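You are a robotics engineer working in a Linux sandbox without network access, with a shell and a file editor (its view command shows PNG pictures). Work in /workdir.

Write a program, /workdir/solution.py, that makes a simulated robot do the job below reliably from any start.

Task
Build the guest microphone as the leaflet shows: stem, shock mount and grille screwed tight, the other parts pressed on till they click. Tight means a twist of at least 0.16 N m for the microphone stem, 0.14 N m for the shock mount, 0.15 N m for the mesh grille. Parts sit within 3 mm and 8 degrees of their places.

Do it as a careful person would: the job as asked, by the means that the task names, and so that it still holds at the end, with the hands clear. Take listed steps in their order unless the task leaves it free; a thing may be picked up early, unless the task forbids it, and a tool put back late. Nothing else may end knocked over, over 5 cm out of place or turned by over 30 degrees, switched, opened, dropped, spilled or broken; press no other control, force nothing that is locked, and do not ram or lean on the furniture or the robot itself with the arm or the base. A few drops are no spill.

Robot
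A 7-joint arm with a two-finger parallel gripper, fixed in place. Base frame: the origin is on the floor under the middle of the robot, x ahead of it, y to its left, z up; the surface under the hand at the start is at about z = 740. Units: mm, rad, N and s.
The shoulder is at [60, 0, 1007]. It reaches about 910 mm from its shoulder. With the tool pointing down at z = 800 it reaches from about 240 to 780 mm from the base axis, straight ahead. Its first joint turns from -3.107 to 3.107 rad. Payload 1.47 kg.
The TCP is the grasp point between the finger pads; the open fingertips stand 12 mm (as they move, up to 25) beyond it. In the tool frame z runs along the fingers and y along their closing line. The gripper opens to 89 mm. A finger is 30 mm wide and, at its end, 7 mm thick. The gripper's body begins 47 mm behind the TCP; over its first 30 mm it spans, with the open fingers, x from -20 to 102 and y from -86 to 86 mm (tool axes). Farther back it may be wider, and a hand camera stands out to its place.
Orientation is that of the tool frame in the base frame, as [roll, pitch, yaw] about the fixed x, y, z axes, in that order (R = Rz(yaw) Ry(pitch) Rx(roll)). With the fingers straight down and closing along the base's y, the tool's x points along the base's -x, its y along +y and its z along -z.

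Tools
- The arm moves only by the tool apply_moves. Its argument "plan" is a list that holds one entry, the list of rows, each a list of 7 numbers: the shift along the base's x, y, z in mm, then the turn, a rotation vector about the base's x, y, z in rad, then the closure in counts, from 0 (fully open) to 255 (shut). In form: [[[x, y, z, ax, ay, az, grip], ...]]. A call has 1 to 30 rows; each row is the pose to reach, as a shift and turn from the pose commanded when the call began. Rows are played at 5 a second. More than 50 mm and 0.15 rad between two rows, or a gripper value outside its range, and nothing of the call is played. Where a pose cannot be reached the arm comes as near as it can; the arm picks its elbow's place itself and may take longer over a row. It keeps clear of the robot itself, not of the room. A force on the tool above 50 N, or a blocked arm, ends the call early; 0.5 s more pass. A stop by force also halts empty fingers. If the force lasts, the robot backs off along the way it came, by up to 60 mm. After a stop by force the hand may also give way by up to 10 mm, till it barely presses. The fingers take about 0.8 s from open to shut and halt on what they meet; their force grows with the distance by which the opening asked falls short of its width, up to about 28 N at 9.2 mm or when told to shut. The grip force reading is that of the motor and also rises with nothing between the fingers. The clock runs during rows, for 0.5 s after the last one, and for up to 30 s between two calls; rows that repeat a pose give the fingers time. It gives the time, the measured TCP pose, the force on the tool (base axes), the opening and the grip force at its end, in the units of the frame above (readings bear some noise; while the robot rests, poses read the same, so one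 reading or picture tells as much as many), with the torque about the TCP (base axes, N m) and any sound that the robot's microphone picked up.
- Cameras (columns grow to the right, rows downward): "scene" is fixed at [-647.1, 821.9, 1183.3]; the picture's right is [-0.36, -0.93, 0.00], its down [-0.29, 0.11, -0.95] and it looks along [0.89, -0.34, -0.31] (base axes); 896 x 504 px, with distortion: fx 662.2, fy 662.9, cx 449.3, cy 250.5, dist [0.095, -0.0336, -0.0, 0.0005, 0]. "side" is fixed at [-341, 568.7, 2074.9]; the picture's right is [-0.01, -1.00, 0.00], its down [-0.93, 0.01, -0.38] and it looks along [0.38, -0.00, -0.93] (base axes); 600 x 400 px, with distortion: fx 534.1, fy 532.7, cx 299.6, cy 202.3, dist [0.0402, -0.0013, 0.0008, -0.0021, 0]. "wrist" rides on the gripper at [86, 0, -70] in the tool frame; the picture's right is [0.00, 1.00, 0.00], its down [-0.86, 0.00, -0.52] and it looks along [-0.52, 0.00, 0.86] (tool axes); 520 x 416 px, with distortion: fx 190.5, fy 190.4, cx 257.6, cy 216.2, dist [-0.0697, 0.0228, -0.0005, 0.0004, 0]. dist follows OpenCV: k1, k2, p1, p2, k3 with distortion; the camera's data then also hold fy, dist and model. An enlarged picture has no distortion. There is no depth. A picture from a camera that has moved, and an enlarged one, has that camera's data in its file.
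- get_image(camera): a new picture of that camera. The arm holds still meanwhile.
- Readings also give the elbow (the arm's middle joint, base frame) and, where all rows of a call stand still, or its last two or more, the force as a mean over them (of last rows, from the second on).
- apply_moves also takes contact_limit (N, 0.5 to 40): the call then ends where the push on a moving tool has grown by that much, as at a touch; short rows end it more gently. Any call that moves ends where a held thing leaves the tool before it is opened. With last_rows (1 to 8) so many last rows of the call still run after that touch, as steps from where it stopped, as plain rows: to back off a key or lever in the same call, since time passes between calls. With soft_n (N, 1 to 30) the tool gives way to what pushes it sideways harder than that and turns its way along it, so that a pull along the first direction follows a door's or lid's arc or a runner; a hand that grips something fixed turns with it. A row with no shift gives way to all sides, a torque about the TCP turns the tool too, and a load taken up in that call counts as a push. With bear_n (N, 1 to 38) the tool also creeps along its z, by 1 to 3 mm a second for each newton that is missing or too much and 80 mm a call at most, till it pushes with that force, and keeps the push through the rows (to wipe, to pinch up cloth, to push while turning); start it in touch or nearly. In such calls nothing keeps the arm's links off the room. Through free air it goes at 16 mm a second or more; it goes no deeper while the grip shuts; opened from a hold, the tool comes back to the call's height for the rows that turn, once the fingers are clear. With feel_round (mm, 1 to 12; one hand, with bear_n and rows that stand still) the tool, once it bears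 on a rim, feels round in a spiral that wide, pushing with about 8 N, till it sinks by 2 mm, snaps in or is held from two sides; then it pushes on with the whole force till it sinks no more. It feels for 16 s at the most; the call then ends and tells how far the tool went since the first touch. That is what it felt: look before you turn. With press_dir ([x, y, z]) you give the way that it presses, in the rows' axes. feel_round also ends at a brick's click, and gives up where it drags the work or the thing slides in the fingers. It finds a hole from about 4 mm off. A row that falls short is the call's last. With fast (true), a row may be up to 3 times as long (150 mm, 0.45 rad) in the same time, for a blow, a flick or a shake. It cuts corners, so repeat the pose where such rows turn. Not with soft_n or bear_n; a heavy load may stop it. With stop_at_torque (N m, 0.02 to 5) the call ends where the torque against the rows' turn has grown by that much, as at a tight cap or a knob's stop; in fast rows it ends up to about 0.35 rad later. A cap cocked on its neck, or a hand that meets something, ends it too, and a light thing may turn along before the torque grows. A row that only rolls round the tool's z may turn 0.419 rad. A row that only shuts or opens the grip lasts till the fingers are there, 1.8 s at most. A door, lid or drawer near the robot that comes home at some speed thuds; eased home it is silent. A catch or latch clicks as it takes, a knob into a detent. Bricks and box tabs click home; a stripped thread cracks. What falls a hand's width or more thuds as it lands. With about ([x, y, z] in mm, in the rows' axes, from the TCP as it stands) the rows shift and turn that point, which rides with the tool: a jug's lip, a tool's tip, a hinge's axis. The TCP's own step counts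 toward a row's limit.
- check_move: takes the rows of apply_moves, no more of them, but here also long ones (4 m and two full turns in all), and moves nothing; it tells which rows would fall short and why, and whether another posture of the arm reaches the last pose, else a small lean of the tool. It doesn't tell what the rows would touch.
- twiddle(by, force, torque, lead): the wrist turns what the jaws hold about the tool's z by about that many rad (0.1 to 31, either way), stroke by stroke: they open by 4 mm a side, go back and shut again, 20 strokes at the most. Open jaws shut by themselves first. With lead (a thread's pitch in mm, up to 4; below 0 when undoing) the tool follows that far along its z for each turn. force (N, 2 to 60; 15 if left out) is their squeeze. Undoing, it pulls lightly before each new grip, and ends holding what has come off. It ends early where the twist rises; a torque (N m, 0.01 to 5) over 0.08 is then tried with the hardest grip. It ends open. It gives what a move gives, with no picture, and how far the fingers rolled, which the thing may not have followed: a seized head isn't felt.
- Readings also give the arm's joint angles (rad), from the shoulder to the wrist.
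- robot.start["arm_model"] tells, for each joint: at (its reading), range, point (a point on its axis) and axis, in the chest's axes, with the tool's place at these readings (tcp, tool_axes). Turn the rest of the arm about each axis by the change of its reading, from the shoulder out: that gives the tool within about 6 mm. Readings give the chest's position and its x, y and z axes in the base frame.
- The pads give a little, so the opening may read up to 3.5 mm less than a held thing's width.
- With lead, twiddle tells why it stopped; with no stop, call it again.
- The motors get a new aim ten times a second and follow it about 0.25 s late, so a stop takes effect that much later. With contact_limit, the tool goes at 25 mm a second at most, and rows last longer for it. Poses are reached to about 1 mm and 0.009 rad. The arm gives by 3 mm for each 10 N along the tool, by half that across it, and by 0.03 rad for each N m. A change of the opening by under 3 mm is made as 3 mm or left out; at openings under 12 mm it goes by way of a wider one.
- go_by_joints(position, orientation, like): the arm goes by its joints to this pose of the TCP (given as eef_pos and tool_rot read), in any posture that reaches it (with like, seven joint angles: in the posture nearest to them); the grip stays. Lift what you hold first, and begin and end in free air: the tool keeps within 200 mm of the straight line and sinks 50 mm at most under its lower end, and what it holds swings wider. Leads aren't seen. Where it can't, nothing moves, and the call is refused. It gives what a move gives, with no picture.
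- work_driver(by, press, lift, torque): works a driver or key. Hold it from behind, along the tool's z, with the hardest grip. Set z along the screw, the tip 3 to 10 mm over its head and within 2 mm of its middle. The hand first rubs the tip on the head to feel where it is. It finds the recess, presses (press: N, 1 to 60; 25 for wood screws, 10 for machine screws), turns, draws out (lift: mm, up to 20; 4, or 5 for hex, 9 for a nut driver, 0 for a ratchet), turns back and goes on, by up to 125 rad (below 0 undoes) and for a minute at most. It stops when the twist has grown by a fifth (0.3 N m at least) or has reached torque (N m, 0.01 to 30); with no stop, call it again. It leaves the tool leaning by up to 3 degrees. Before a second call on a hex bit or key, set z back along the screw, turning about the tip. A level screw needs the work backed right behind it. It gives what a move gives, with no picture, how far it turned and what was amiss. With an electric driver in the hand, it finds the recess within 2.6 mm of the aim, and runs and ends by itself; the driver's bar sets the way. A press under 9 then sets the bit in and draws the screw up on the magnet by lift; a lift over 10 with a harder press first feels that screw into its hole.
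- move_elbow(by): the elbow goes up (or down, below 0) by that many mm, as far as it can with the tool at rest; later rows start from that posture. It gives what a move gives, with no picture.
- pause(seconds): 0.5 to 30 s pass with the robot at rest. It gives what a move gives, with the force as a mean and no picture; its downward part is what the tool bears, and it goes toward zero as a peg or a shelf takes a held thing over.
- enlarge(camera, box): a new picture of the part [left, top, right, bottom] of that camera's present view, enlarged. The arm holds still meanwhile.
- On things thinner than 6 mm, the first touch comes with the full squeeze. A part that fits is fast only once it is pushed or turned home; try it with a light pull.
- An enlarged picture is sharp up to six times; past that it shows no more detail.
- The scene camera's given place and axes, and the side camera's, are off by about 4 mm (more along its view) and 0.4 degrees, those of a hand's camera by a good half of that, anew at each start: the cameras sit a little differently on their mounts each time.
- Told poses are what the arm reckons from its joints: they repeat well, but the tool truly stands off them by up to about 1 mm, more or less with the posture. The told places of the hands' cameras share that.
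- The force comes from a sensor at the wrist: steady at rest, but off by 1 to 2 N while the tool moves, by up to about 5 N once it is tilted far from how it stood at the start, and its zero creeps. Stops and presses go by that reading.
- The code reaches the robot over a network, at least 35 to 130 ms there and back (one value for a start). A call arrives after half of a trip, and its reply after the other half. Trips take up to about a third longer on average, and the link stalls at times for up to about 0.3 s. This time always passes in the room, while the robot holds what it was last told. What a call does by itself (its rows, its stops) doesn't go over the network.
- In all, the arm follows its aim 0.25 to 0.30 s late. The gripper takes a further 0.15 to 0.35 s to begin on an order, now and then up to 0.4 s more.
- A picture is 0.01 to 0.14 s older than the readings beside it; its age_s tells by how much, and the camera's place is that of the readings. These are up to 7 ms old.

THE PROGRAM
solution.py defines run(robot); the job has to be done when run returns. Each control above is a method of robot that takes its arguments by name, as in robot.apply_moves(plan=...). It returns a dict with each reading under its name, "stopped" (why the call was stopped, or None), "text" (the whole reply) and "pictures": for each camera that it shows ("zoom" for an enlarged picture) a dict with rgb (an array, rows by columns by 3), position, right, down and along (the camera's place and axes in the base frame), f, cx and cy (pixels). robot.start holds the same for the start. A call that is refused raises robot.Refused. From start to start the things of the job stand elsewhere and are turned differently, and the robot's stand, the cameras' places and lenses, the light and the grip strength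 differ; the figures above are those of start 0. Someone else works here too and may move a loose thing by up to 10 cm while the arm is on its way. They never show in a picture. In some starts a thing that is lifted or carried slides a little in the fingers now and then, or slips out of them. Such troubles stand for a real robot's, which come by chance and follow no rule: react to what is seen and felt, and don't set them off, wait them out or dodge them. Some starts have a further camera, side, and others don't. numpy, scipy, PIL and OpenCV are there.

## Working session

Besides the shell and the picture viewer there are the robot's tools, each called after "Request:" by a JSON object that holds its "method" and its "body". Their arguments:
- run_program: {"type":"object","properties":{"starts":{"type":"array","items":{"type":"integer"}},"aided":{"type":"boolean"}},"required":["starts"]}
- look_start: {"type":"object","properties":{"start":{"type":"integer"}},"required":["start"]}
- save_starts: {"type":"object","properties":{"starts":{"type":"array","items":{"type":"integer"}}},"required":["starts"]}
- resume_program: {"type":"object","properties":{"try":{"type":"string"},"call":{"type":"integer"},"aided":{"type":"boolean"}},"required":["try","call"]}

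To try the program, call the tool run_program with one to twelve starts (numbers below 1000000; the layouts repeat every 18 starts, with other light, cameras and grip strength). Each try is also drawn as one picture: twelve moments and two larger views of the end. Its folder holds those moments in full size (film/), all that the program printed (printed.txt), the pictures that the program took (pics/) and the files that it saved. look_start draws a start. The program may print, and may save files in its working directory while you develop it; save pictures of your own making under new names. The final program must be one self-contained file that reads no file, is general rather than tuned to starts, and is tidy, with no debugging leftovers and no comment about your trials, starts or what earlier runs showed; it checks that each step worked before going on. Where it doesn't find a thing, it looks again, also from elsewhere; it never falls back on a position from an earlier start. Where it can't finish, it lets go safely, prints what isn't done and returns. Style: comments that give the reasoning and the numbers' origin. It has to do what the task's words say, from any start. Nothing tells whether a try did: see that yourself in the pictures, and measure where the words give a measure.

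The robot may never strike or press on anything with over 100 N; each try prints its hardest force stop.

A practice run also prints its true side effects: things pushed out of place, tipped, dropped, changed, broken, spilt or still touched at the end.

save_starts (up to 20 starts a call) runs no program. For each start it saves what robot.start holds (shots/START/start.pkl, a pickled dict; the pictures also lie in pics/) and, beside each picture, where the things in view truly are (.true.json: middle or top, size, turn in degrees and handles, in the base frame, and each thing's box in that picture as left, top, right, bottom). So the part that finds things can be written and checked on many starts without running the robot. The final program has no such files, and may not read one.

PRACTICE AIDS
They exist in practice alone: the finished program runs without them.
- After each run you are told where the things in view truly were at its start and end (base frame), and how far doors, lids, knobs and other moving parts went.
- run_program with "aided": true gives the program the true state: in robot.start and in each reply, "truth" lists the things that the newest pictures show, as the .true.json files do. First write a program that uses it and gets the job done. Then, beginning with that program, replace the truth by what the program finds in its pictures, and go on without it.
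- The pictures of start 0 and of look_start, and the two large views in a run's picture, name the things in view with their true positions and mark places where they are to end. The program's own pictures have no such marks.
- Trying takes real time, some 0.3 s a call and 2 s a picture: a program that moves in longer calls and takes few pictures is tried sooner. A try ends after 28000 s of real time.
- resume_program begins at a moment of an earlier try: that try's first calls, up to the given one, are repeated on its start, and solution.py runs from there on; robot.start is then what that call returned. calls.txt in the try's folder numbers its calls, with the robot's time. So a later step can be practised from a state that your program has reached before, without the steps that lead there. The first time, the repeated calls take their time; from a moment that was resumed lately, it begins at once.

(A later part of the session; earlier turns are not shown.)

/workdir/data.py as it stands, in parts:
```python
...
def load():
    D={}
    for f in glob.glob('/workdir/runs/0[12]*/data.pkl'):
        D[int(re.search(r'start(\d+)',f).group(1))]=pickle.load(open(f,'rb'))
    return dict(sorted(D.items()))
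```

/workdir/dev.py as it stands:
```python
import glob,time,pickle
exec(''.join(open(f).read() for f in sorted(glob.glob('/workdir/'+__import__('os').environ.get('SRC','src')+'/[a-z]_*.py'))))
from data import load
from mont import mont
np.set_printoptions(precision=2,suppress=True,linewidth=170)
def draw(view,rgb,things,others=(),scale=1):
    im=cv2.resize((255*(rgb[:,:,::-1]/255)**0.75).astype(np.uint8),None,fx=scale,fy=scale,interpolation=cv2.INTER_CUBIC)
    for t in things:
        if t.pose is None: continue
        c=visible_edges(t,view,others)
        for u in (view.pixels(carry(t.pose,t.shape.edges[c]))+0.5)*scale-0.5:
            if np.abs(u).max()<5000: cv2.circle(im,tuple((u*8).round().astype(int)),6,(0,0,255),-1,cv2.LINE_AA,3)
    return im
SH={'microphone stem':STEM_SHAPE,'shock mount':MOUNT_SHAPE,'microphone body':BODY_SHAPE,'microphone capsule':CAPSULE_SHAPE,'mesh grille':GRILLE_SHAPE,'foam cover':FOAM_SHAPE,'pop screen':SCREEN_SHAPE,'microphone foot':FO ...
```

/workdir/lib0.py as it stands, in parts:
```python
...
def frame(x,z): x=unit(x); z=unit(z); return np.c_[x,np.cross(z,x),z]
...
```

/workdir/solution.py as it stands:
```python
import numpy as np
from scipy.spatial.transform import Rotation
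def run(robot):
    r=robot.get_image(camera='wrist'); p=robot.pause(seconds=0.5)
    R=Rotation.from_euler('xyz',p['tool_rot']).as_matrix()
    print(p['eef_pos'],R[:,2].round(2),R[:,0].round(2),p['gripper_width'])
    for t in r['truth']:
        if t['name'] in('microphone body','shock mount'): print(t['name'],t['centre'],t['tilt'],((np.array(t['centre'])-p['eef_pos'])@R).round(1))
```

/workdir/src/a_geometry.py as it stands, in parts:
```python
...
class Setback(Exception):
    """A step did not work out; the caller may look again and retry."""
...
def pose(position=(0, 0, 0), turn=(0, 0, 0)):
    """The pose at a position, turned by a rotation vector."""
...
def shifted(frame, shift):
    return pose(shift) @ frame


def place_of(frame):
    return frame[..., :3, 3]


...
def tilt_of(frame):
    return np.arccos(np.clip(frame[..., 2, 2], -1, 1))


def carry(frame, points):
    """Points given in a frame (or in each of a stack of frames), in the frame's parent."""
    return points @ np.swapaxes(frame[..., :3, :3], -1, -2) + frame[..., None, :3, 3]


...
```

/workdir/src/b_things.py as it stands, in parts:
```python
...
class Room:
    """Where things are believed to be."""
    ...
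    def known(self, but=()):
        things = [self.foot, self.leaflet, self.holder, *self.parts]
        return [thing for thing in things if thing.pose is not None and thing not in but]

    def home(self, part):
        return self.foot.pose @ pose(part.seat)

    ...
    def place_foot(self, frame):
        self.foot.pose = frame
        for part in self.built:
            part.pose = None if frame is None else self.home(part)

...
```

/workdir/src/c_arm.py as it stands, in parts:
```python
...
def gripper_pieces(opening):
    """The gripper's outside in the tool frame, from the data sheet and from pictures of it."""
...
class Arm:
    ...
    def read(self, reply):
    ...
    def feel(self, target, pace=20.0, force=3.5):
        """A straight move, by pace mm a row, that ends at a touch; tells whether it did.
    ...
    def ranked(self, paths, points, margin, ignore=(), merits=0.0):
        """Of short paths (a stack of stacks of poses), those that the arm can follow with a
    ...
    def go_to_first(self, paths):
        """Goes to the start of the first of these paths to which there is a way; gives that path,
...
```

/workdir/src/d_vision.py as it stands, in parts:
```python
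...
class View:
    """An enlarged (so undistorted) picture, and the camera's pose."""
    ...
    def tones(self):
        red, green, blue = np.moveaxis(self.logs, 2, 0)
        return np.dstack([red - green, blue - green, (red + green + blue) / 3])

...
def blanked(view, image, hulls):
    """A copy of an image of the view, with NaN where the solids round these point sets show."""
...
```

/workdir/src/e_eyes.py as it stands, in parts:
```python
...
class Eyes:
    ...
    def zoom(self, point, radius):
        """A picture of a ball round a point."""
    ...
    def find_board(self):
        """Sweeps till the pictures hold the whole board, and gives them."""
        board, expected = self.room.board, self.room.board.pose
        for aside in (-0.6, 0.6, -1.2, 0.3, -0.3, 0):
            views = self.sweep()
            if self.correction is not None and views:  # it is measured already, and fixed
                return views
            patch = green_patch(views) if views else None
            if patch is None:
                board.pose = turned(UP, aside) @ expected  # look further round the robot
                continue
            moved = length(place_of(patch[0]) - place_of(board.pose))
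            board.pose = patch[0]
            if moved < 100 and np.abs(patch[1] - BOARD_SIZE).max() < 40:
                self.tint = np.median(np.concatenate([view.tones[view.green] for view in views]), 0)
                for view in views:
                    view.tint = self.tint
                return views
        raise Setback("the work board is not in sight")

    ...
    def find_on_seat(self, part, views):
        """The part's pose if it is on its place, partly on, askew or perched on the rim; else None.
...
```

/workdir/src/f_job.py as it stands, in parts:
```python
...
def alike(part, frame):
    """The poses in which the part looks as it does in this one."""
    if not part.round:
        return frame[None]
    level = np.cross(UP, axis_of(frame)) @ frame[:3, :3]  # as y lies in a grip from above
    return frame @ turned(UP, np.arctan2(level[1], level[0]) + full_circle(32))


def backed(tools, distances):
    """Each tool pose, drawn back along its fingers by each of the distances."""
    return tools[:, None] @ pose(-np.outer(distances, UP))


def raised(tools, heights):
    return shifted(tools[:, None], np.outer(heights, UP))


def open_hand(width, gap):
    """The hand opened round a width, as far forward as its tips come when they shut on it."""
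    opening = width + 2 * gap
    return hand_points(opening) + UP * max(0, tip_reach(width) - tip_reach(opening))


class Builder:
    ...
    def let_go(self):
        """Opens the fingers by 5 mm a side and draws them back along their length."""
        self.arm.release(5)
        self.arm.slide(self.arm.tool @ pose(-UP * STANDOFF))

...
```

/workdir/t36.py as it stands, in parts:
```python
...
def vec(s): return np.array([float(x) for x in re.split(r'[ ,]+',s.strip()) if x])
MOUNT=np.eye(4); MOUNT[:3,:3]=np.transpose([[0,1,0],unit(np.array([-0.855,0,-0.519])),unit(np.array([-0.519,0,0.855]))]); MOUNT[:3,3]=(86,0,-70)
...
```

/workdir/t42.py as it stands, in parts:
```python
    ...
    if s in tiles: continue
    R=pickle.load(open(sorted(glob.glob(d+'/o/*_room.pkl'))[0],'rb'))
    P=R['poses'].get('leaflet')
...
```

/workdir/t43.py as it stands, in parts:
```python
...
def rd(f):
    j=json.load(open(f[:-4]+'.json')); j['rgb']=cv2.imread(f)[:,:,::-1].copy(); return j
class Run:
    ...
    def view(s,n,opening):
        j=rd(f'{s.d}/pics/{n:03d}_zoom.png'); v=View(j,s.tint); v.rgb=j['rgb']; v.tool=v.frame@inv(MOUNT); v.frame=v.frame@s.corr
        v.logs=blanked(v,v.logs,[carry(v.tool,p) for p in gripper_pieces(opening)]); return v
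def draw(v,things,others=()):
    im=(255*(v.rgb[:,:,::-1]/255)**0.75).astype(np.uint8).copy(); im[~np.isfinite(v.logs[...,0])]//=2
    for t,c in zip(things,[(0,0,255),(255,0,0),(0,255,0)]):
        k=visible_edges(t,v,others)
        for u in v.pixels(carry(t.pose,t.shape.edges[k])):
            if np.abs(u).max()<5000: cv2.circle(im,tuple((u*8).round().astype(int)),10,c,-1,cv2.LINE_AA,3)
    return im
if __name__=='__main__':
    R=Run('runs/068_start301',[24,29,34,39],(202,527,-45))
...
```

```bash
cd /workdir && cat src/d_vision.py; cat harness.py; cat x6.py
```

```text
# ----------------------------------------------------------------------------------------------
# Seeing
# ----------------------------------------------------------------------------------------------

# Colours as measured on the things: log of red over green, of blue over green and of brightness,
# each less that of the board in the same light; then the spread of each.
PALETTE = np.array([
    [0.01, 0.00, -0.10, 0.045, 0.03, 0.35],  # BOARD
    [0.47, -0.08, 0.20, 0.035, 0.035, 0.30],  # WOOD
    [0.33, 0.10, 0.15, 0.08, 0.06, 0.35],  # STEEL
    [0.34, 0.14, -0.65, 0.09, 0.05, 0.22],  # BLACK
    [0.33, 0.12, -0.20, 0.06, 0.05, 0.18],  # GREY
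    [0.37, 0.09, 0.55, 0.04, 0.05, 0.22],  # WHITE
    [0.06, 0.38, -0.10, 0.07, 0.07, 0.30],  # BLUE
    [0.38, -0.38, -0.10, 0.12, 0.14, 0.40],  # GOLD
    [0.76, -0.38, 0.00, 0.07, 0.12, 0.25],  # ORANGE
    [0.78, -0.25, -0.65, 0.08, 0.12, 0.20],  # CAVITY
], np.float32)


def camera_pose(picture):
    frame = pose(picture["position"])
    frame[:3, :3] = np.transpose([picture[axis] for axis in ("right", "down", "along")])
    return frame


class View:
    """An enlarged (so undistorted) picture, and the camera's pose."""

    def __init__(self, picture, tint=None):
        # Logarithms make contrasts the same in light and shade; the 20 keeps black's grain down.
        self.logs = cv2.GaussianBlur(np.log(picture["rgb"].astype(np.float32) + 20), (0, 0), 0.9)
        self.focal, self.middle = picture["f"], np.array([picture["cx"], picture["cy"]])
        self.frame = camera_pose(picture)
        self.tint = tint  # the board's colour in this camera

    @cached_property
    def tones(self):
        red, green, blue = np.moveaxis(self.logs, 2, 0)
        return np.dstack([red - green, blue - green, (red + green + blue) / 3])

    @property
    def green(self):
        """The board in a wide picture, whatever the colour cast. Wood fills much of that; the
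        board's red lies 0.47 under the wood's, and that of grey things only 0.15."""
        red, blue = self.tones[..., 0], self.tones[..., 1]
        return (red < np.nanpercentile(red, 80) - 0.31) & (blue < np.nanmedian(blue) + 0.2)

    @cached_property
    def likeness(self):
        """For each pixel and colour, how much more it is like that than like the ground."""
        tones = self.tones - self.tint
        fits = np.dstack([np.exp(-0.5 * (((tones - row[:3]) / row[3:]) ** 2).sum(2))
                          for row in PALETTE])
        rivals = fits[..., [BOARD, WOOD]].sum(2, keepdims=True) * (np.arange(len(PALETTE)) > WOOD)
        return fits / (fits + rivals + 0.04)

    def evened(self, thing):
        """A copy in which to tell a thing's poses apart. A mesh shows edges everywhere, and so
        suits any pose; with its bright wires taken out, it is a plain dark band."""
        view = copy(self)
        radius = int(thing.shape.weave / 2 * self.focal / length(thing.centre - self.eye))
        if radius:
            disc = cv2.getStructuringElement(cv2.MORPH_ELLIPSE, (2 * radius + 1,) * 2)
            dark = cv2.morphologyEx(np.nan_to_num(self.logs, nan=9), cv2.MORPH_OPEN, disc)
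            view.logs = cv2.GaussianBlur(np.minimum(dark, self.logs), (5, 5), 0.9)
        return view

    @property
    def eye(self):
        return place_of(self.frame)

    def local(self, points):
        return (points - self.eye) @ self.frame[:3, :3]

    def pixels(self, points):
        local = self.local(points)
        return self.middle + self.focal * local[..., :2] / np.maximum(local[..., 2:], 1)

    def sample(self, image, pixels):
        """An image's values at a 2-D array of pixels; NaN where they fall outside."""
        return cv2.remap(image, pixels.astype(np.float32), None, cv2.INTER_LINEAR,
                         borderMode=cv2.BORDER_CONSTANT, borderValue=[np.nan] * 4)


def hidden(points, eye, things):
    """Which of the points lie behind these things, as seen from the eye."""
    strides = np.r_[1.5, 3, 5, np.arange(8, 40, 4), np.arange(40, 300, 7)]
    strides = np.minimum(strides, length(eye - points)[:, None])  # no farther than the eye
    rays = points[:, None] + unit(eye - points)[:, None] * strides[..., None]
    covered = np.zeros(len(points), bool)
    for thing in things:
        covered |= thing.shape.distance(thing.pose, rays, 0).min(1) < -0.5
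    return covered


def visible_edges(thing, view, others):
    """Indices of the edge samples that should show in this view."""
    shape = thing.shape
    towards = unit(carry(inv(thing.pose), view.eye[None]) - shape.edges)
    faces = ((shape.before * towards).sum(1) > 0) * 1 + ((shape.after * towards).sum(1) > 0)
    chosen = np.flatnonzero((faces == 1) | (faces == 2) & shape.marked)
    # Edges that run towards the eye crowd together in the picture: thin them out to match.
    crosswise = np.cumsum(length(np.cross(shape.tangents, towards))[chosen])
    chosen = chosen[np.diff(np.floor(crosswise), prepend=0) > 0]
    return chosen[~hidden(carry(thing.pose, shape.edges[chosen]), view.eye, [thing, *others])]


def edge_misses(view, points, tangents, reach):
    """Looks for the picture's edge within reach (mm) across each of these edge samples.

    Gives for those in the picture: the points, how far off the edge lies (mm), how clear it is
    (0 to 1), and the direction in which the point would have to go.
    """
    pixels = view.pixels(points)
    along = unit(view.pixels(points + 0.1 * tangents) - pixels)
    across = along[:, ::-1] * [1, -1]
    local = view.local(points)
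    per_mm = view.focal / local[:, 2]
    offsets = np.linspace(-1, 1, 25) * np.maximum(reach * per_mm, 2.5)[:, None]
    line = pixels[:, None] + across[:, None] * offsets[..., None]
    along = along * np.maximum(0.6 * per_mm, 1)[:, None]  # a mean over 3 mm evens the mesh out
    slope = sum(side * view.sample(view.logs, line + (side * across + aside * along)[:, None])
                for side in (-1, 1) for aside in range(-2, 3)) / 5
    inside = np.isfinite(slope).all(axis=(1, 2))
    strength = np.nan_to_num(length(slope))
    # Steps of 0.15 (in logs, over 2 px) are well above the board's lines and the wood's grain.
    clear = strength[:, 1:-1] ** 2 / (strength[:, 1:-1] ** 2 + 0.15 ** 2)
    peaks = (strength[:, 1:-1] >= strength[:, :-2]) & (strength[:, 1:-1] > strength[:, 2:])
    nearness = np.exp(-0.7 * np.linspace(-1, 1, 25)[1:-1] ** 2)
    rows, best = np.arange(len(points)), np.argmax(clear * peaks * nearness, axis=1)
    a, b, c = (strength[rows, best + k] for k in range(3))
    between = np.clip(0.5 * (c - a) / np.maximum(2 * b - a - c, 1e-6), -0.5, 0.5)
    miss = (offsets[rows, best + 1] + between * (offsets[:, 1] - offsets[:, 0])) / per_mm
    way = np.c_[across, -(across * local[:, :2]).sum(1) / local[:, 2]] @ view.frame[:3, :3].T
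    return points[inside], miss[inside], (clear * peaks)[rows, best][inside], way[inside]


Fit = namedtuple("Fit", "support count correction")


def fit_edges(thing, views, spread, others=(), reaches=(5, 4, 3, 2, 1.3, 1.3), camera_spread=0):
    """Moves the thing's pose till its edges lie on those of the pictures.

    The spread tells how far it may be off (shift in mm, turn in rad; 0 holds it). With a camera
    spread (mm), the camera's place on the hand is fitted too and the views are corrected. Gives
    the share of the edge samples that were found in place (none if too few are in view to tell),
    their count, and the correction of the camera.
    """
    spreads = np.r_[spread, [camera_spread] * 3]
    moved, correction, support = np.zeros(9), np.eye(4), 0.0
    for reach in reaches:
        rows, misses, clears = [], [], []
        for view in views:
            chosen = visible_edges(thing, view, others)
            if not len(chosen):
                continue
            points, miss, clear, way = edge_misses(
                view, carry(thing.pose, thing.shape.edges[chosen]),
                thing.shape.tangents[chosen] @ thing.pose[:3, :3].T, reach)
            turning = np.cross(points - thing.centre, way)
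            rows.append(np.c_[way, turning, -way @ view.frame[:3, :3]] * spreads)
            misses.append(miss)
            clears.append(clear)
        if sum(map(len, misses)) < 12:
            return Fit(0.0, 0, correction)
        rows, misses, clears = map(np.concatenate, (rows, misses, clears))
        step = np.zeros(9)
        for _ in range(4):  # reweighted least squares, so that stray edges count for little
            weights = clears / (1 + ((misses - rows @ step) / (0.3 * reach)) ** 2)
            normal = rows.T @ (rows * weights[:, None]) + np.eye(9)
            step = np.linalg.solve(normal, rows.T @ (weights * misses) - moved)
        support = np.mean(clears * np.exp(-((misses - rows @ step) / 0.8) ** 2))
        moved, step, centre = moved + step, step * spreads, thing.centre
        thing.pose = pose(centre + step[:3], step[3:6]) @ pose(-centre) @ thing.pose
        correction = correction @ pose(step[6:])
        for view in views:
            view.frame = view.frame @ pose(step[6:])
    return Fit(support, len(misses), correction)


def hulls_of(things):
    return [carry(thing.pose, hull) for thing in things for hull in thing.shape.hulls]


def blanked(view, image, hulls):
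    """A copy of an image of the view, with NaN where the solids round these point sets show."""
    mask = np.zeros(image.shape[:2], np.uint8)
    for points in hulls:
        points = points[view.local(points)[:, 2] > 10]
        if len(points) > 2:
            cv2.fillConvexPoly(mask, cv2.convexHull(view.pixels(points).astype(np.int32)), 1)
    image = image.astype(np.float32)
    image[cv2.dilate(mask, np.ones((5, 5), np.uint8)) > 0] = np.nan
    return image


def from_above(views, images, height):
    """The images as maps of a level plane; NaN where one does not show it."""
    return np.array([view.sample(image, view.pixels(MAP + UP * height))
                     for view, image in zip(views, images)])


def known_mean(values, weights=1.0, axis=0, slack=1e-6):
    """A weighted mean that passes over NaN; slack pulls it to zero where little is known."""
    weights = weights * np.isfinite(values)
    return (np.nan_to_num(values) * weights).sum(axis) / (weights.sum(axis) + slack)


def green_patch(views):
    """Pose and size of the rectangle round the largest green patch on the table, or None."""
    maps = from_above(views, [view.green.astype(np.float32) for view in views], BOARD_Z)
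    mask = (np.nan_to_num(maps).max(0) > 0.5).astype(np.uint8)
    mask = cv2.morphologyEx(mask, cv2.MORPH_OPEN, np.ones((3, 3), np.uint8))
    count, labels, stats, _ = cv2.connectedComponentsWithStats(mask)
    if count < 2 or stats[1:, cv2.CC_STAT_AREA].max() * CELL ** 2 < 0.1 * BOARD_SIZE.prod():
        return None
    cells = MAP[labels == 1 + np.argmax(stats[1:, cv2.CC_STAT_AREA])]
    middle, size, degrees = cv2.minAreaRect(cells[:, :2].astype(np.float32))
    frame = pose((*middle, TABLE_Z), UP * np.radians(degrees + 90 * (size[0] < size[1])))
    if frame[:2, 1] @ middle < 0:  # its y shall point away from the robot
        frame = frame @ turned(UP, np.pi)
    return frame, np.sort(size)[::-1]


def colour_scores(shape, poses, view, likeness):
    """How well each pose has the thing's colours inside its outline, and not just outside.

    Gives the scores (1 at best) and the share of the thing that the view shows.
    """
    def look_up(points, colours):
        column, row = np.moveaxis(view.pixels(carry(poses, points)).round().astype(int), -1, 0)
        inside = (row >= 0) & (row < len(likeness)) & (column >= 0) & (column < likeness.shape[1])
        return np.where(inside, likeness[row * inside, column * inside, colours], np.nan)

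    towards = unit(carry(inv(poses), view.eye[None])[:, 0] - shape.centre)
    facing = (towards @ shape.normals.T).clip(0)
    within = look_up(shape.spots, shape.colours)
    first = unit(np.cross(towards, (0.8, 0.6, 0.1)))
    outward = (np.cos(full_circle(20))[:, None] * first[:, None]
               + np.sin(full_circle(20))[:, None] * np.cross(towards, first)[:, None])
    halo = shape.extremes[np.argmax(outward @ shape.extremes.T, axis=2)]
    halo = halo + outward * (2.5 + shape.radius / 25)
    sides = np.roll(halo, -1, axis=1) - halo
    around = np.concatenate([look_up(halo + sides * t, -1) for t in (0.1, 0.3, 0.5, 0.7, 0.9)], 1)
    scores = (known_mean(within, facing, axis=1)
              - known_mean(around, np.tile(length(sides), 5), axis=1))
    return scores, known_mean(np.isfinite(within), facing, axis=1)


def colour_share(shape, frame, view):
    """How much of what the view shows inside the shape's outline has one of its colours."""
    likeness = view.likeness[..., np.unique(shape.colours)].max(2)
    return known_mean(view.sample(likeness, view.pixels(carry(frame, shape.spots))[None])[0])


class Search:
    """Looks for one thing in a set of views, leaving out where some other things show.

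    Patches of its colours give places; there each stance is scored by colour, the best are shaken
    into better poses, and their edges decide.
    """

    def __init__(self, thing, views, room, left_out=()):
        self.thing, self.shape, self.views, self.room = thing, thing.shape, views, room
        self.images = []
        for view in views:  # with a last layer for any of its colours
            any_colour = view.likeness[..., np.unique(self.shape.colours)].max(2)
            image = np.dstack([view.likeness, any_colour])
            self.images.append(blanked(view, image, hulls_of(left_out)))

    def colour(self, poses):
        scores, shares = np.swapaxes([colour_scores(self.shape, poses, view, image)
                                      for view, image in zip(self.views, self.images)], 0, 1)
        return known_mean(scores, shares ** 2, slack=0.1)

    def places(self, allowed):
        """The likeliest of the map's allowed cells: patches of its colours and about its size."""
        height = BOARD_Z + min(self.shape.centre[2], 18)
        layers = [image[..., -1].copy() for image in self.images]
        plan, size = known_mean(from_above(self.views, layers, height)), self.thing.blob / CELL
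        blobs = (cv2.GaussianBlur(plan, (0, 0), 0.6 * size)
                 - cv2.GaussianBlur(plan, (0, 0), 1.5 * size))
        peaks = allowed & (blobs > 0.04) & (blobs == cv2.dilate(blobs, np.ones((7, 7), np.uint8)))
        return MAP[peaks][np.argsort(-blobs[peaks])[:8]]

    def guesses(self, places, offsets):
        """Rough poses at these places: the best standing, lying and upside-down ones."""
        kinds = np.round(tilt_of(self.thing.stances) / (np.pi / 2))
        found = []
        for place in places:
            poses = pose(place + offsets, UP * heading_of(self.room.board.pose))[:, None]
            poses = self.room.settled(self.shape, poses @ self.thing.stances)
            scores = self.colour(poses.reshape(-1, 4, 4)).reshape(poses.shape[:2])
            order = np.argsort(-scores.max(0))
            for kind in np.unique(kinds):
                found += [(scores[:, k].max(), poses[scores[:, k].argmax(), k])
                          for k in order[kinds[order] == kind][:2]]
        found.sort(key=lambda entry: -entry[0])
        return [self.shaken(guess) for score, guess in found[:7] if score > 0.5 * found[0][0]]

    def shaken(self, guess):
        """Moves a pose to the mean of the best of many near ones, in narrowing rounds."""
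        random = np.random.default_rng(0)

        def moved(steps):
            centre = carry(guess, self.shape.centre[None])[0]
            poses = pose(centre + steps[..., :3], steps[..., 3:]) @ pose(-centre) @ guess
            return self.room.settled(self.shape, poses)

        for width in (1, 0.6, 0.3):
            steps = random.normal(size=(100, 6)) * self.thing.shake * width
            guess = moved(steps[np.argsort(-self.colour(moved(steps)))[:12]].mean(0))
        return guess

    def look_alikes(self, guess):
        """One stretch of a part can pass for another, either way round. Gives for each way the
        best of the poses slid along its axis."""
        slid = guess @ pose(np.outer(np.arange(-28, 29, 4), UP))
        for poses in (slid, slid @ pose(2 * self.shape.centre) @ turned(EY, np.pi)):
            poses = self.room.settled(self.shape, poses)
            yield self.shaken(poses[np.argmax(self.colour(poses))])

    def best(self, guesses):
        """The merit (colour score plus share of edges found) and the pose of the best guess."""
        others, results = self.room.known(but=[self.thing]), [(0.0, None)]
        for guess in guesses:
            trial = Thing(self.thing.name, self.shape, pose=guess)
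            support = fit_edges(trial, self.views, self.thing.shake, others).support
            doubt = 0.1 * (tilt_of(trial.pose) > 2.4)  # parts are seldom left on their heads
            merit = self.colour(trial.pose[None])[0] + support - doubt
            results.append((merit, trial.pose))
        return max(results, key=lambda result: result[0])
# development wrapper: logs calls, fits and truth
import time as _t, traceback as _tb, os as _os, pickle as _pk
_log=open('log.txt','w',buffering=1); _truth={}; _B=[None]; _n=[0]; _last=[None]; _views=[]
np.set_printoptions(precision=2,suppress=True,linewidth=200)
def L(*a): print(*a,file=_log)
class _Proxy:
    def __init__(s,r):
        s._r=r; s.start=r.start; s.Refused=r.Refused; s._note(r.start)
    def _note(s,r):
        for t in r.get('truth') or []:
            o=_truth.get(t['name']); _truth[t['name']]=t
            if o and t['name']=='pop screen' and o['yaw']!=t['yaw'] and len(_B[0].room.built)<6: L(f"  NUDGE {o['centre']} {o['yaw']} -> {t['centre']} {t['yaw']} at #{_n[0]}")
            if o and np.linalg.norm(np.subtract(o['centre'],t['centre']))>8 and not(_B[0] and _B[0].arm.held and _B[0].arm.held.name==t['name']): L(f"  TRUTH {t['name']} {o['centre']} -> {t['centre']} tilt {t['tilt']} at #{_n[0]}")
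    def __getattr__(s,name):
        f=getattr(s._r,name)
        def g(**k):
            _n[0]+=1
            try: r=f(**k)
            except Exception as e: L(f'  #{_n[0]} {name} REFUSED {e}'); raise
            s._note(r)
            if name in('apply_moves','move_elbow'):
                rows=k.get('plan',[[[0]]])[0]; o={a:b for a,b in k.items() if a not in('plan','press_dir')}
                L(f"  #{_n[0]} t={r['time_s']} n={len(rows)} {np.array(rows[-1])} {o or ''} -> {r['eef_pos']} w={r['gripper_width']} F={r['force']} Mz={r['moment'][2]} q={np.array(r['joint angles'])} {r.get('heard') or ''} {(r['stopped'] or '')[:90]}")
            elif name=='check_move':
                if 'every row' not in r['text']: L(f'  #{_n[0]} check {r["text"][:200]}')
            elif name=='enlarge': _last[0]=r['pictures']['zoom']['rgb']
            return r
        return g
def _err(t):
    tr=_truth.get(t.name)
    if t is None: return 'none'
    if t.pose is None: return f'{t.name} None'
    s=f'{t.name} c={t.centre.round(1)} tilt={np.degrees(tilt_of(t.pose)):.1f}'
    if tr: s+=f" err={(t.centre-tr['centre']).round(1)} true tilt={tr['tilt']}"
    if t.name in('microphone foot','pop screen'): s+=f" yaw={np.degrees(heading_of(t.pose)):.1f}/{tr and tr['yaw']}"
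    return s
def _draw(view,things,tag):
    im=(255*(view.rgb[:,:,::-1]/255)**0.75).astype(np.uint8).copy()
    im[~np.isfinite(view.logs[...,0])]//=2
    for t in things:
        if t.pose is None: continue
        c=visible_edges(t,view,[o for o in _B[0].room.known() if o.name!=t.name])
        for u in view.pixels(carry(t.pose,t.shape.edges[c])):
            if np.abs(u).max()<5000: cv2.circle(im,tuple((u*8).round().astype(int)),6,(0,0,255),-1,cv2.LINE_AA,3)
    _os.makedirs('o',exist_ok=True); cv2.imwrite(f'o/{view.n:04d}_{tag}.jpg',im)
def _wrap(cls,name,after=None,before=True):
    f=getattr(cls,name)
    def g(self,*a,**k):
        if before: L(f"{name} {a[0].name if a and hasattr(a[0],'name') else ''} cpu={_t.process_time():.0f}")
        try: r=f(self,*a,**k)
        except Setback as e:
            if before: L(f'SETBACK in {name}: {e}')
            raise
        if after: after(self,r,*a,**k)
        return r
    setattr(cls,name,g)
_sup=[0]; _sups=[]; _fe=fit_edges
def fit_edges(*a,**k):
    r=_fe(*a,**k); _sup[0]=r[0]; _sups.append(r[0]); return r
_merit=[0,0]
def _a(s,r,*a): r.rgb=_last[0]; r.n=_n[0]; _views.append(r); del _views[:-12]
_wrap(Eyes,'take',_a,False)
def _a(s,r,*a): _merit[1]=_merit[0]; _merit[0]=r[0]
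_wrap(Search,'best',_a,False)
def _a(s,r,t,*a):
    t=copy(t); t.pose=r
    if t.name=='microphone foot': t.shape=FOOT_SHAPE
    L(f'  spot {_merit[0]:.2f} {_merit[1]:.2f}',_err(t))
_wrap(Eyes,'spot',_a,False)
def _a(s,r):
    for t in s.room.known(): L('  =',_err(t))
    L('  correction',step_between(np.eye(4),s.correction)*[1,1,1,1e3,1e3,1e3])
    for v in _views[-12:]: _draw(v,s.room.known(),'survey')
    cv2.imwrite(f'o/{_n[0]:04d}_clutter.jpg',(s.room.clutter.clip(0,60)*4).astype(np.uint8))
_wrap(Eyes,'survey',_a)
def _a(s,r,*a): L('  calibrate supports',np.array(_sups[-10:]))
_wrap(Eyes,'calibrate',_a)
def _a(s,r,t):
    L(f'  inspect {r} {_merit[0]:.2f}',_err(t))
    for v in _views[-3:]: _draw(v,[t],'inspect')
_wrap(Eyes,'inspect',_a)
def _a(s,r,t,v):
    L('  on_seat',r is not None,np.array(_sups[-12:]))
_wrap(Eyes,'find_on_seat',_a,False)
def _a(s,r,t,v,*a,**k): L(f'  check {r} {_sup[0]:.2f} pic {v.n}',_err(t)); _draw(v,[t]+([s.arm.held] if s.arm.held else []),'check')
_wrap(Eyes,'check',_a,False)
_ch=Eyes.check_hold
def _g(s,vs):
    h=s.arm.hold; p=s.arm.held; del _sups[:]; r=_ch(s,vs); tr=_truth.get(p.name)
    L(f'  hold {r} H0={_sups[0]:.2f} H1={np.nanmax(_sups[1:]):.2f} pic {vs[0].n} moved {step_between(h,s.arm.hold)*[1,1,1,57,57,57]}',_err(p),'tool err',tr and ((p.centre-tr['centre'])@s.arm.tool[:3,:3]).round(1))
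    for v in vs: _draw(v,[p],'hold')
    _pk.dump(dict(name=p.name,hold=h,tool=s.arm.tool,opening=s.arm.opening,truth=tr,views=[(cv2.imencode('.jpg',v.rgb,[1,97])[1],v.frame,v.focal,v.middle) for v in vs]),open(f'o/{vs[0].n:04d}_hold.pkl','wb'))
    return r
Eyes.check_hold=_g
_ap=Builder.approach
def _g(s,p):
    _pk.dump(dict(part=p.name,poses={t.name:t.pose for t in [s.room.board,*s.room.known()]},built=len(s.room.built),clutter=s.room.clutter.astype(np.float16),reply={k:v for k,v in s.arm.reply.items() if k not in('pictures','truth')}),open(f'o/{_n[0]:04d}_room.pkl','wb'))
    return _ap(s,p)
Builder.approach=_g
def _a(s,r,p): L(f'  approach slant={180-np.degrees(tilt_of(r[1])):.0f} lean={180-np.degrees(tilt_of(r[0])):.0f} hold={place_of(r[1])}')
_wrap(Builder,'approach',_a)
def _a(s,r,p): L(f'  inserted over_seat={p.pose[2,3]-s.room.home(p)[2,3]:.1f}')
_wrap(Builder,'insert',_a)
for _m in ('pick','park','screw','press','back_off','advance','retire'): _wrap(Builder,_m)
def _a(s,r,p): L(f'  way_in {p.name} wanted={length(s.room.inward(p.centre)):.0f} got={length(r*np.ones(3)):.0f} at {s.room.on_board(p.centre).round()}')
_wrap(Builder,'way_in',_a,False)
def _a(s,r,*a): _B[0]=s
_wrap(Builder,'__init__',_a,False)
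_run=run
def run(robot):
    t0=_t.time()
    try: _run(_Proxy(robot))
    except Exception: L(_tb.format_exc()); print('CRASH',_tb.format_exc()[-300:])
    L(f'END calls={_n[0]} real={_t.time()-t0:.0f} cpu={_t.process_time():.0f}')

def _run(robot):
    p=robot.pause(seconds=0.5)
    pics={}
    for c in ('scene','wrist'): pics.update(robot.get_image(camera=c)['pictures'])
    robot.start={**robot.start,**p,'pictures':pics}
    builder=Builder(robot); room=builder.room
    room.built=room.parts[:3]
    try:
        for part in room.parts[3:5]: builder.install(part)
    except Setback as s: print('Stopped',s)
    builder.retire()
```

```bash
cd /workdir && ls runs/080_start326/pics | grep zoom.png | tr '\n' ' ' | sed 's/_zoom.png//g'; echo; cat runs/080_start326/printed.txt | head -20; sed -n '255,310p' runs/080_start326/calls.txt | cut -c1-110; cat t36.py | head -40
```

```text
004 005 008 009 012 013 017 018 022 026 031 036 040 045 050 056 069 070 071 073 074 092 140 143 147 151 155 167 168 169 171 172 223 226 229 232 238 248 249 250 255 256 257 260 261 273 276 279 282 283 286 287 290 291 294 295 299 302 305 308 309 312 313 316 317 320 321 325 326 329 330 333 334 337 338 342 345 348 354 355 358 359 362 363 366 367 371 375 378 381 382 385 386 389 390 393 394 399 402 405 409 419 423 427 432 445 446 447 449 450 467 471 474 477 482 492 493 494 496 497 511 522 525 528 531 535 544 545 546 548 549 590 593 596 599 603 612 615 616 617 619 620 629 635 638 641 644 649 659 660 661 663 664 676 
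microphone body: it has shifted in the fingers
microphone body: it slipped out of the fingers
microphone body: it is nowhere in sight
microphone body: the pads no longer feel it
foam cover: the pads no longer feel it
The microphone is built.
255 440.3 s apply_moves
256 440.4 s enlarge
257 440.5 s enlarge
258 440.7 s check_move
259 442.7 s apply_moves
260 442.8 s enlarge
261 442.9 s enlarge
262 462.9 s check_move
263 464.6 s apply_moves
264 464.6 s enlarge
265 464.9 s check_move
266 466.8 s apply_moves
267 466.9 s enlarge
268 467.1 s check_move
269 469.2 s apply_moves
270 469.3 s enlarge
271 472.4 s check_move
272 474.9 s apply_moves
273 474.9 s enlarge
274 475.1 s enlarge
275 475.3 s check_move
276 477.1 s apply_moves
277 477.2 s enlarge
278 477.3 s enlarge
279 477.5 s check_move
280 479.7 s apply_moves
281 479.8 s enlarge
282 479.9 s enlarge
283 480.1 s check_move
284 482.1 s apply_moves
285 482.2 s enlarge
286 482.3 s enlarge
287 497.5 s check_move
288 501.5 s apply_moves
289 501.6 s enlarge
290 501.7 s enlarge
291 501.9 s check_move
292 503.7 s apply_moves
293 503.8 s enlarge
294 503.9 s enlarge
295 504.1 s check_move
296 506.2 s apply_moves
297 506.2 s enlarge
298 506.4 s enlarge
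299 506.6 s check_move
300 508.6 s apply_moves
301 508.7 s enlarge
302 508.8 s enlarge
303 526.0 s check_move
304 528.0 s apply_moves
305 528.1 s enlarge
306 528.4 s check_move
307 530.5 s apply_moves
308 530.5 s enlarge
309 530.8 s check_move
310 533.7 s apply_moves
"""replay of first surveys: python t36.py RUNGLOB [verbose part]"""
from dev import *
import json,os,re,sys
def vec(s): return np.array([float(x) for x in re.split(r'[ ,]+',s.strip()) if x])
MOUNT=np.eye(4); MOUNT[:3,:3]=np.transpose([[0,1,0],unit(np.array([-0.855,0,-0.519])),unit(np.array([-0.519,0,0.855]))]); MOUNT[:3,3]=(86,0,-70)
class A: held=None
def setup(d,first=0):
    T=open(d+'/log.txt').read()
    corr=pose(vec(re.search(r'correction \[(.*?)\]',T)[1])[:3])
    head=T[:T.index('correction')]
    truth={}
    for m in re.finditer(r'  = (.*?) c=\[(.*?)\] tilt=[\d.]+(?: err=\[(.*?)\] true tilt=(\d+))?(?: yaw=(.*?)/)?',head):
        if m[3]: truth[m[1]]=(vec(m[2])-vec(m[3]),int(m[4]),m[5])
    views=[]
    for f in sorted(glob.glob(d+'/pics/*zoom.png'))[first:]:
        j=json.load(open(f[:-4]+'.json'))
        if j['f']>400: break
        j['rgb']=cv2.imread(f)[:,:,::-1]; v=View(j); v.rgb=j['rgb']
        tool=v.frame@inv(MOUNT); v.frame=v.frame@corr
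        v.logs=blanked(v,v.logs,[carry(tool,p) for p in gripper_pieces(89)]); views.append(v)
    views=views[-8:]
    e=Eyes.__new__(Eyes); e.room=Room(); e.arm=A(); e.correction=corr
    e.room.board.pose=green_patch(views)[0]
    e.tint=np.median(np.concatenate([v.tones[v.green] for v in views]),0)
    for v in views: v.tint=e.tint
    c,_,yaw=truth['microphone foot']; e.room.foot.pose=pose((c[0],c[1],746),UP*np.radians(float(yaw)))
    fit_edges(e.room.board,views,5*LEVEL_SPREAD,[e.room.foot])
    return e,views,truth
def one(d):
    try: e,views,truth=setup(d)
    except Exception as x: return d,'skip '+repr(x)[:60],0
    merits={}; sp=Eyes.spot; sb=Search.best
    def best(s,g):
        r=sb(s,g); merits.setdefault(s.thing.name,r[0]); return r
    Search.best=best
    try: e.sort_out(views)
    except Setback as x: print(d,x)
    Search.best=sb
    out=[]
    for p in e.room.parts:
```

```bash
cd /workdir && cat > t70.py <<'E'
from t43 import *
import time
R=Run('runs/080_start326',[22,26,31,36],(237,562,-45))
room=Room(); room.board.pose=pose((0,500,740)); room.built=room.parts[:2]; room.place_foot(R.foot)
part=room.parts[2]
ims=[]
for ns in ((273,276,279),(299,302,305),(342,345,348)):
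    vs=[R.view(n,54) for n in ns]
    e=Eyes.__new__(Eyes); e.room=room
    part.pose=shifted(room.home(part),UP*part.rest)
    t=time.process_time(); f=e.find_on_seat(part,vs); print(ns,time.process_time()-t,None if f is None else ((place_of(f)-place_of(room.home(part))).round(1),np.degrees(tilt_of(f))))
    if f is not None: part.pose=f
    ims.append(np.hstack([draw(v,[part],room.known(but=[part])) for v in vs]))
cv2.imwrite('v/m.jpg',cv2.resize(np.vstack(ims),None,fx=.7,fy=.7))
E
python t70.py
```

```text
corr [-1.39 -1.91 -0.36] 0.673514521008144
(273, 276, 279) 1.8352194279999998 (array([14.1,  6.6, 27.1]), np.float64(0.22075919205789402))
(299, 302, 305) 1.7995410560000002 (array([13.7,  7. , 27.2]), np.float64(0.15322484713019507))
(342, 345, 348) 0.4424274299999995 None
```

View /workdir/v/m.jpg

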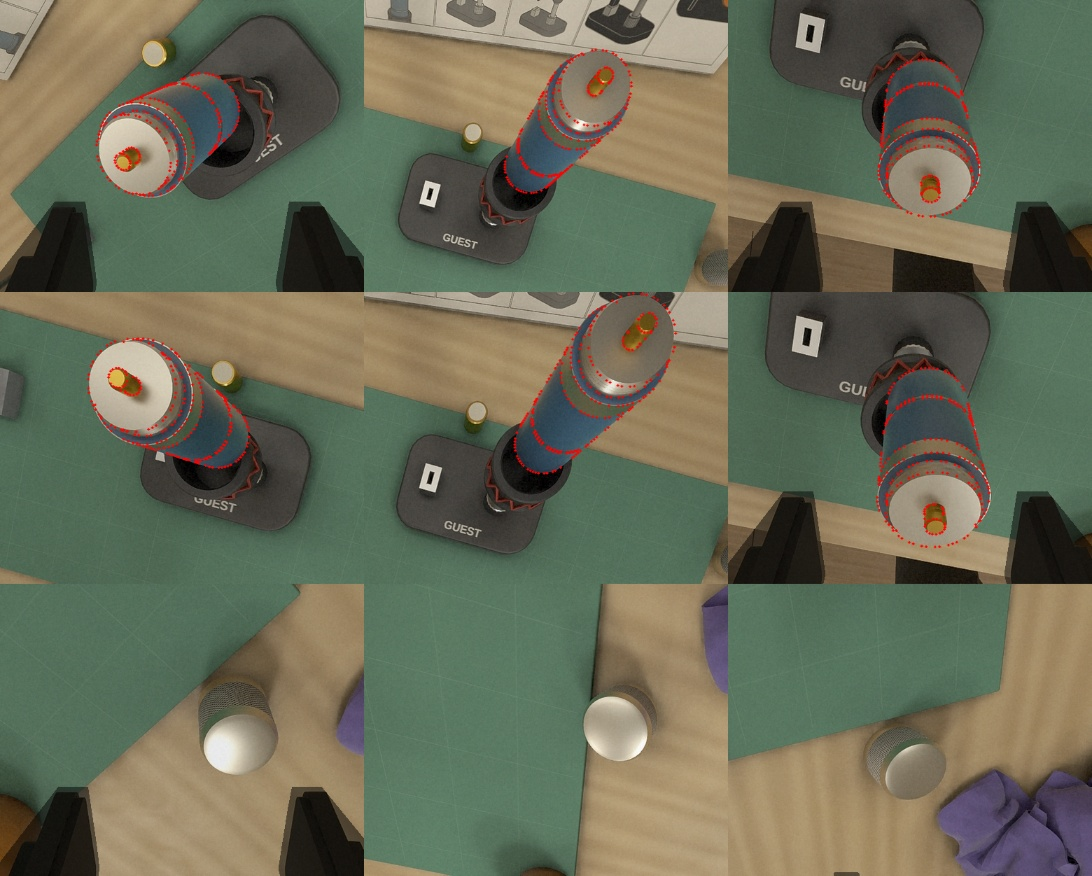

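```bash
cd /workdir && cat > t71.py <<'E'
from t43 import *
import pickle, multiprocessing as mp
def one(d):
    T=open(d+'/log.txt').read().split('\n'); out=[]
    corr=pose(vec(re.search(r'correction \[(.*?)\]','\n'.join(T))[1])[:3])
    zs=sorted(glob.glob(d+'/pics/*zoom.png'))
    vs=[View(rd(g)) for g in zs[:8]]; tint=np.median(np.concatenate([v.tones[v.green] for v in vs]),0)
    # order of zoom pics = order of enlarge calls
    calls=[int(l.split()[0]) for l in open(d+'/calls.txt') if 'enlarge' in l]
    rooms=sorted(glob.glob(d+'/o/*_room.pkl'))
    for i,l in enumerate(T):
        m=re.match(r'  check True \S+ pic (\d+) (.*?) c=\[(.*?)\]',l)
        if m and i+1<len(T) and T[i+1].startswith('advance') and not T[i+1].startswith('advance '+m[2]):
            n=int(m[1]); nxt=[r for r in rooms if int(os.path.basename(r)[:4])>n]
            if not nxt or len(calls)!=len(zs) or n not in calls: continue
            P=pickle.load(open(nxt[0],'rb'))
            room=Room(); room.board.pose=P['poses']['work board']; room.built=room.parts[:P['built']]; room.place_foot(P['poses']['microphone foot'])
            part=room.parts[P['built']]
            j=rd(zs[calls.index(n)]); v=View(j,tint); tool=v.frame@inv(MOUNT); v.frame=v.frame@corr
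            v.logs=blanked(v,v.logs,[carry(tool,p) for p in gripper_pieces(50)])
            e=Eyes.__new__(Eyes); e.room=room; part.pose=room.home(part)
            g=Eyes.find_on_seat.__globals__; fe=g['fit_edges']; log=[]
            def spy(t,*a,**k):
                r=fe(t,*a,**k); log.append(r.support); return r
            g['fit_edges']=spy
            f=e.find_on_seat(part,[v]); g['fit_edges']=fe
            out.append((part.name,round(max(log[:-2]),2),round(max(log[-2:]),2)))
    return d,out
if __name__=='__main__':
    ds=sorted(glob.glob('runs/07[5-7]_*'))[:16]
    from collections import defaultdict
    A_=defaultdict(list)
    with mp.Pool(2) as p:
        for d,out in p.imap(one,[d for d in ds if os.path.exists(d+'/log.txt')]):
            for n,a,b in out: A_[n].append((a,b))
    for n,v in A_.items(): print(n,len(v),np.sort(np.array(v)[:,0])[-4:],np.sort(np.array(v)[:,1])[-4:])
E
time python t71.py
```

```text
shock mount 14 [0.34 0.34 0.38 0.44] [0.32 0.32 0.32 0.34]
microphone body 14 [0.43 0.45 0.45 0.49] [0.18 0.19 0.2  0.22]
microphone capsule 14 [0.44 0.47 0.55 0.55] [0.41 0.42 0.43 0.46]
mesh grille 14 [0.34 0.34 0.35 0.35] [0.38 0.41 0.49 0.53]
foam cover 14 [0.36 0.37 0.37 0.38] [0.36 0.38 0.38 0.47]
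pop screen 14 [0.35 0.35 0.36 0.5 ] [0.14 0.14 0.21 0.23]
real	0m23.014s
user	0m44.097s
sys	0m0.653s
```

```bash
cd /workdir && grep -h -A1 "on_seat False" runs/0[5-8]*/log.txt | grep inspect | awk '{print $2,$4,$5}' | sort | uniq -c; grep -l "on_seat False" runs/0[5-8]*/log.txt | tr '\n' ' '
```

```text
      5 False foam cover
      2 False mesh grille
      1 False microphone body
      1 False microphone capsule
      1 False microphone stem
      1 False pop screen
      2 False shock mount
runs/055_start85/log.txt runs/056_start89/log.txt runs/060_start93/log.txt runs/061_start103/log.txt runs/065_start130/log.txt runs/066_start135/log.txt runs/066_start136/log.txt runs/071_start153/log.txt runs/071_start157/log.txt runs/076_start161/log.txt runs/077_start171/log.txt runs/079_start315/log.txt 
```

```bash
cd /workdir && cat > t72.py <<'E'
from t43 import *
import pickle, multiprocessing as mp
def one(d):
    T=open(d+'/log.txt').read().split('\n'); out=[]
    corr=pose(vec(re.search(r'correction \[(.*?)\]','\n'.join(T))[1])[:3])
    zs=sorted(glob.glob(d+'/pics/*zoom.png'))
    vs=[View(rd(g)) for g in zs[:8]]; tint=np.median(np.concatenate([v.tones[v.green] for v in vs]),0)
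    calls=[int(l.split()[0]) for l in open(d+'/calls.txt') if 'enlarge' in l]
    rooms=sorted(glob.glob(d+'/o/*_room.pkl')); last=0
    for i,l in enumerate(T):
        m=re.match(r'  #(\d+) .* w=(\S+)',l)
        if m: last=int(m[1]); w=float(m[2])
        if l.startswith('  on_seat'):
            ns=[c for c in calls if c<=last+1][-3:]
            prv=[r for r in rooms if int(os.path.basename(r)[:4])<last]
            if not prv or len(calls)!=len(zs): continue
            P=pickle.load(open(prv[-1],'rb'))
            room=Room(); room.board.pose=P['poses']['work board']; room.built=room.parts[:P['built']]; room.place_foot(P['poses']['microphone foot'])
            part=room.parts[P['built']]
            vs=[]
            for n in ns:
                j=rd(zs[calls.index(n)]); v=View(j,tint); tool=v.frame@inv(MOUNT); v.frame=v.frame@corr
                v.logs=blanked(v,v.logs,[carry(tool,p) for p in gripper_pieces(w)]); vs.append(v)
            e=Eyes.__new__(Eyes); e.room=room; part.pose=room.home(part)
            g=Eyes.find_on_seat.__globals__; fe=g['fit_edges']; log=[]
            def spy(t,*a,**k):
                r=fe(t,*a,**k); log.append(r.support); return r
            g['fit_edges']=spy
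            f=e.find_on_seat(part,vs); g['fit_edges']=fe
            out.append((l.split()[1],part.name,round(max(log[:-2]),2),round(max(log[-2:]),2)))
    return d,out
if __name__=='__main__':
    ds=[d for d in sorted(glob.glob('runs/0[5-8]*')) if os.path.exists(d+'/log.txt') and 'on_seat' in open(d+'/log.txt').read()]
    with mp.Pool(2) as p:
        for d,out in p.imap(one,ds):
            for o in out: print(d[5:],*o)
E
time python t72.py
```

```text
055_start85 False mesh grille 0.31 0.16
056_start87 True foam cover 0.66 0.63
056_start89 False microphone body 0.18 0.13
060_start89 True microphone capsule 0.83 0.83
060_start89 True foam cover 0.54 0.54
060_start89 True foam cover 0.55 0.26
060_start93 False foam cover 0.56 0.18
060_start96 True foam cover 0.59 0.28
061_start101 True foam cover 0.5 0.49
062_start106 True microphone body 0.6 0.22
062_start107 True microphone stem 0.64 0.63
064_start121 True foam cover 0.51 0.52
064_start124 True foam cover 0.53 0.53
065_start128 True foam cover 0.47 0.4
065_start128 True foam cover 0.6 0.24
065_start130 True microphone stem 0.65 0.64
065_start130 False mesh grille 0.51 0.13
065_start131 True foam cover 0.43 0.42
065_start131 True foam cover 0.46 0.43
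066_start135 False microphone stem 0.63 0.14
066_start136 False foam cover 0.14 0.11
066_start136 True foam cover 0.54 0.41
066_start136 True foam cover 0.59 0.59
066_start136 True foam cover 0.52 0.24
066_start136 True foam cover 0.5 0.21
067_start142 True foam cover 0.52 0.39
067_start142 True foam cover 0.51 0.51
067_start144 True foam cover 0.52 0.22
067_start144 True foam cover 0.58 0.3
071_start153 False microphone capsule 0.72 0.71
071_start157 True mesh grille 0.51 0.19
071_start157 False foam cover 0.17 0.06
071_start157 False foam cover 0.17 0.11
071_start157 True foam cover 0.53 0.13
076_start157 True foam cover 0.3 0.19
076_start157 True foam cover 0.49 0.21
076_start161 False foam cover 0.15 0.11
076_start162 True foam cover 0.48 0.23
076_start162 True foam cover 0.6 0.32
077_start168 True foam cover 0.53 0.15
077_start168 True foam cover 0.32 0.18
077_start170 True foam cover 0.6 0.24
077_start170 True foam cover 0.61 0.25
077_start171 False microphone stem 0.66 0.23
real	0m33.957s
user	1m4.663s
sys	0m0.941s
```

```bash
cd /workdir && python - <<'E'
s=open('t72.py').read()
s=s.replace("room.built=room.parts[:P['built']];","P['built']=[k for k,p in enumerate(room.parts) if p.name in T[i+1]][0]; room.built=room.parts[:P['built']];")
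s=s.replace("if l.startswith('  on_seat'):","if l.startswith('  on_seat False'):")
open('t72.py','w').write(s)
E
python t72.py
```

```text
055_start85 False mesh grille 0.31 0.16
056_start89 False microphone body 0.18 0.13
060_start93 False pop screen 0.17 0.09
065_start130 False foam cover 0.13 0.1
066_start135 False shock mount 0.12 0.09
066_start136 False foam cover 0.14 0.11
071_start153 False mesh grille 0.32 0.13
071_start157 False foam cover 0.17 0.06
071_start157 False foam cover 0.17 0.11
076_start161 False foam cover 0.15 0.11
077_start171 False shock mount 0.11 0.11
```

```bash
cd /workdir && cat > x7.py <<'E'

_ins=Builder.insert; _done=set()
def _drop(s,part):
    if part.name in('microphone stem','microphone capsule') and part.name not in _done:
        _done.add(part.name); arm,room=s.arm,s.room
        at=(-8,15,19) if 'stem' in part.name else (-15,-28,24)
        tools=alike(part,room.foot.pose@pose(at))@inv(arm.hold)
        paths=np.concatenate([raised(tools,(STANDOFF+120,30,0)),backed(tools,[STANDOFF])],1)
        path=arm.go_to_first(arm.ranked(paths,open_hand(arm.held_width,5),1,ignore=[part]))
        if path is not None:
            arm.feel(path[2]); s.let_go(); part.pose=None
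            raise Setback('TEST left on the foot')
    return _ins(s,part)
Builder.insert=_drop
E
cat src/[a-z]_*.py harness.py x7.py > solution.py && python -m py_compile solution.py
```

```text
(no output)
```

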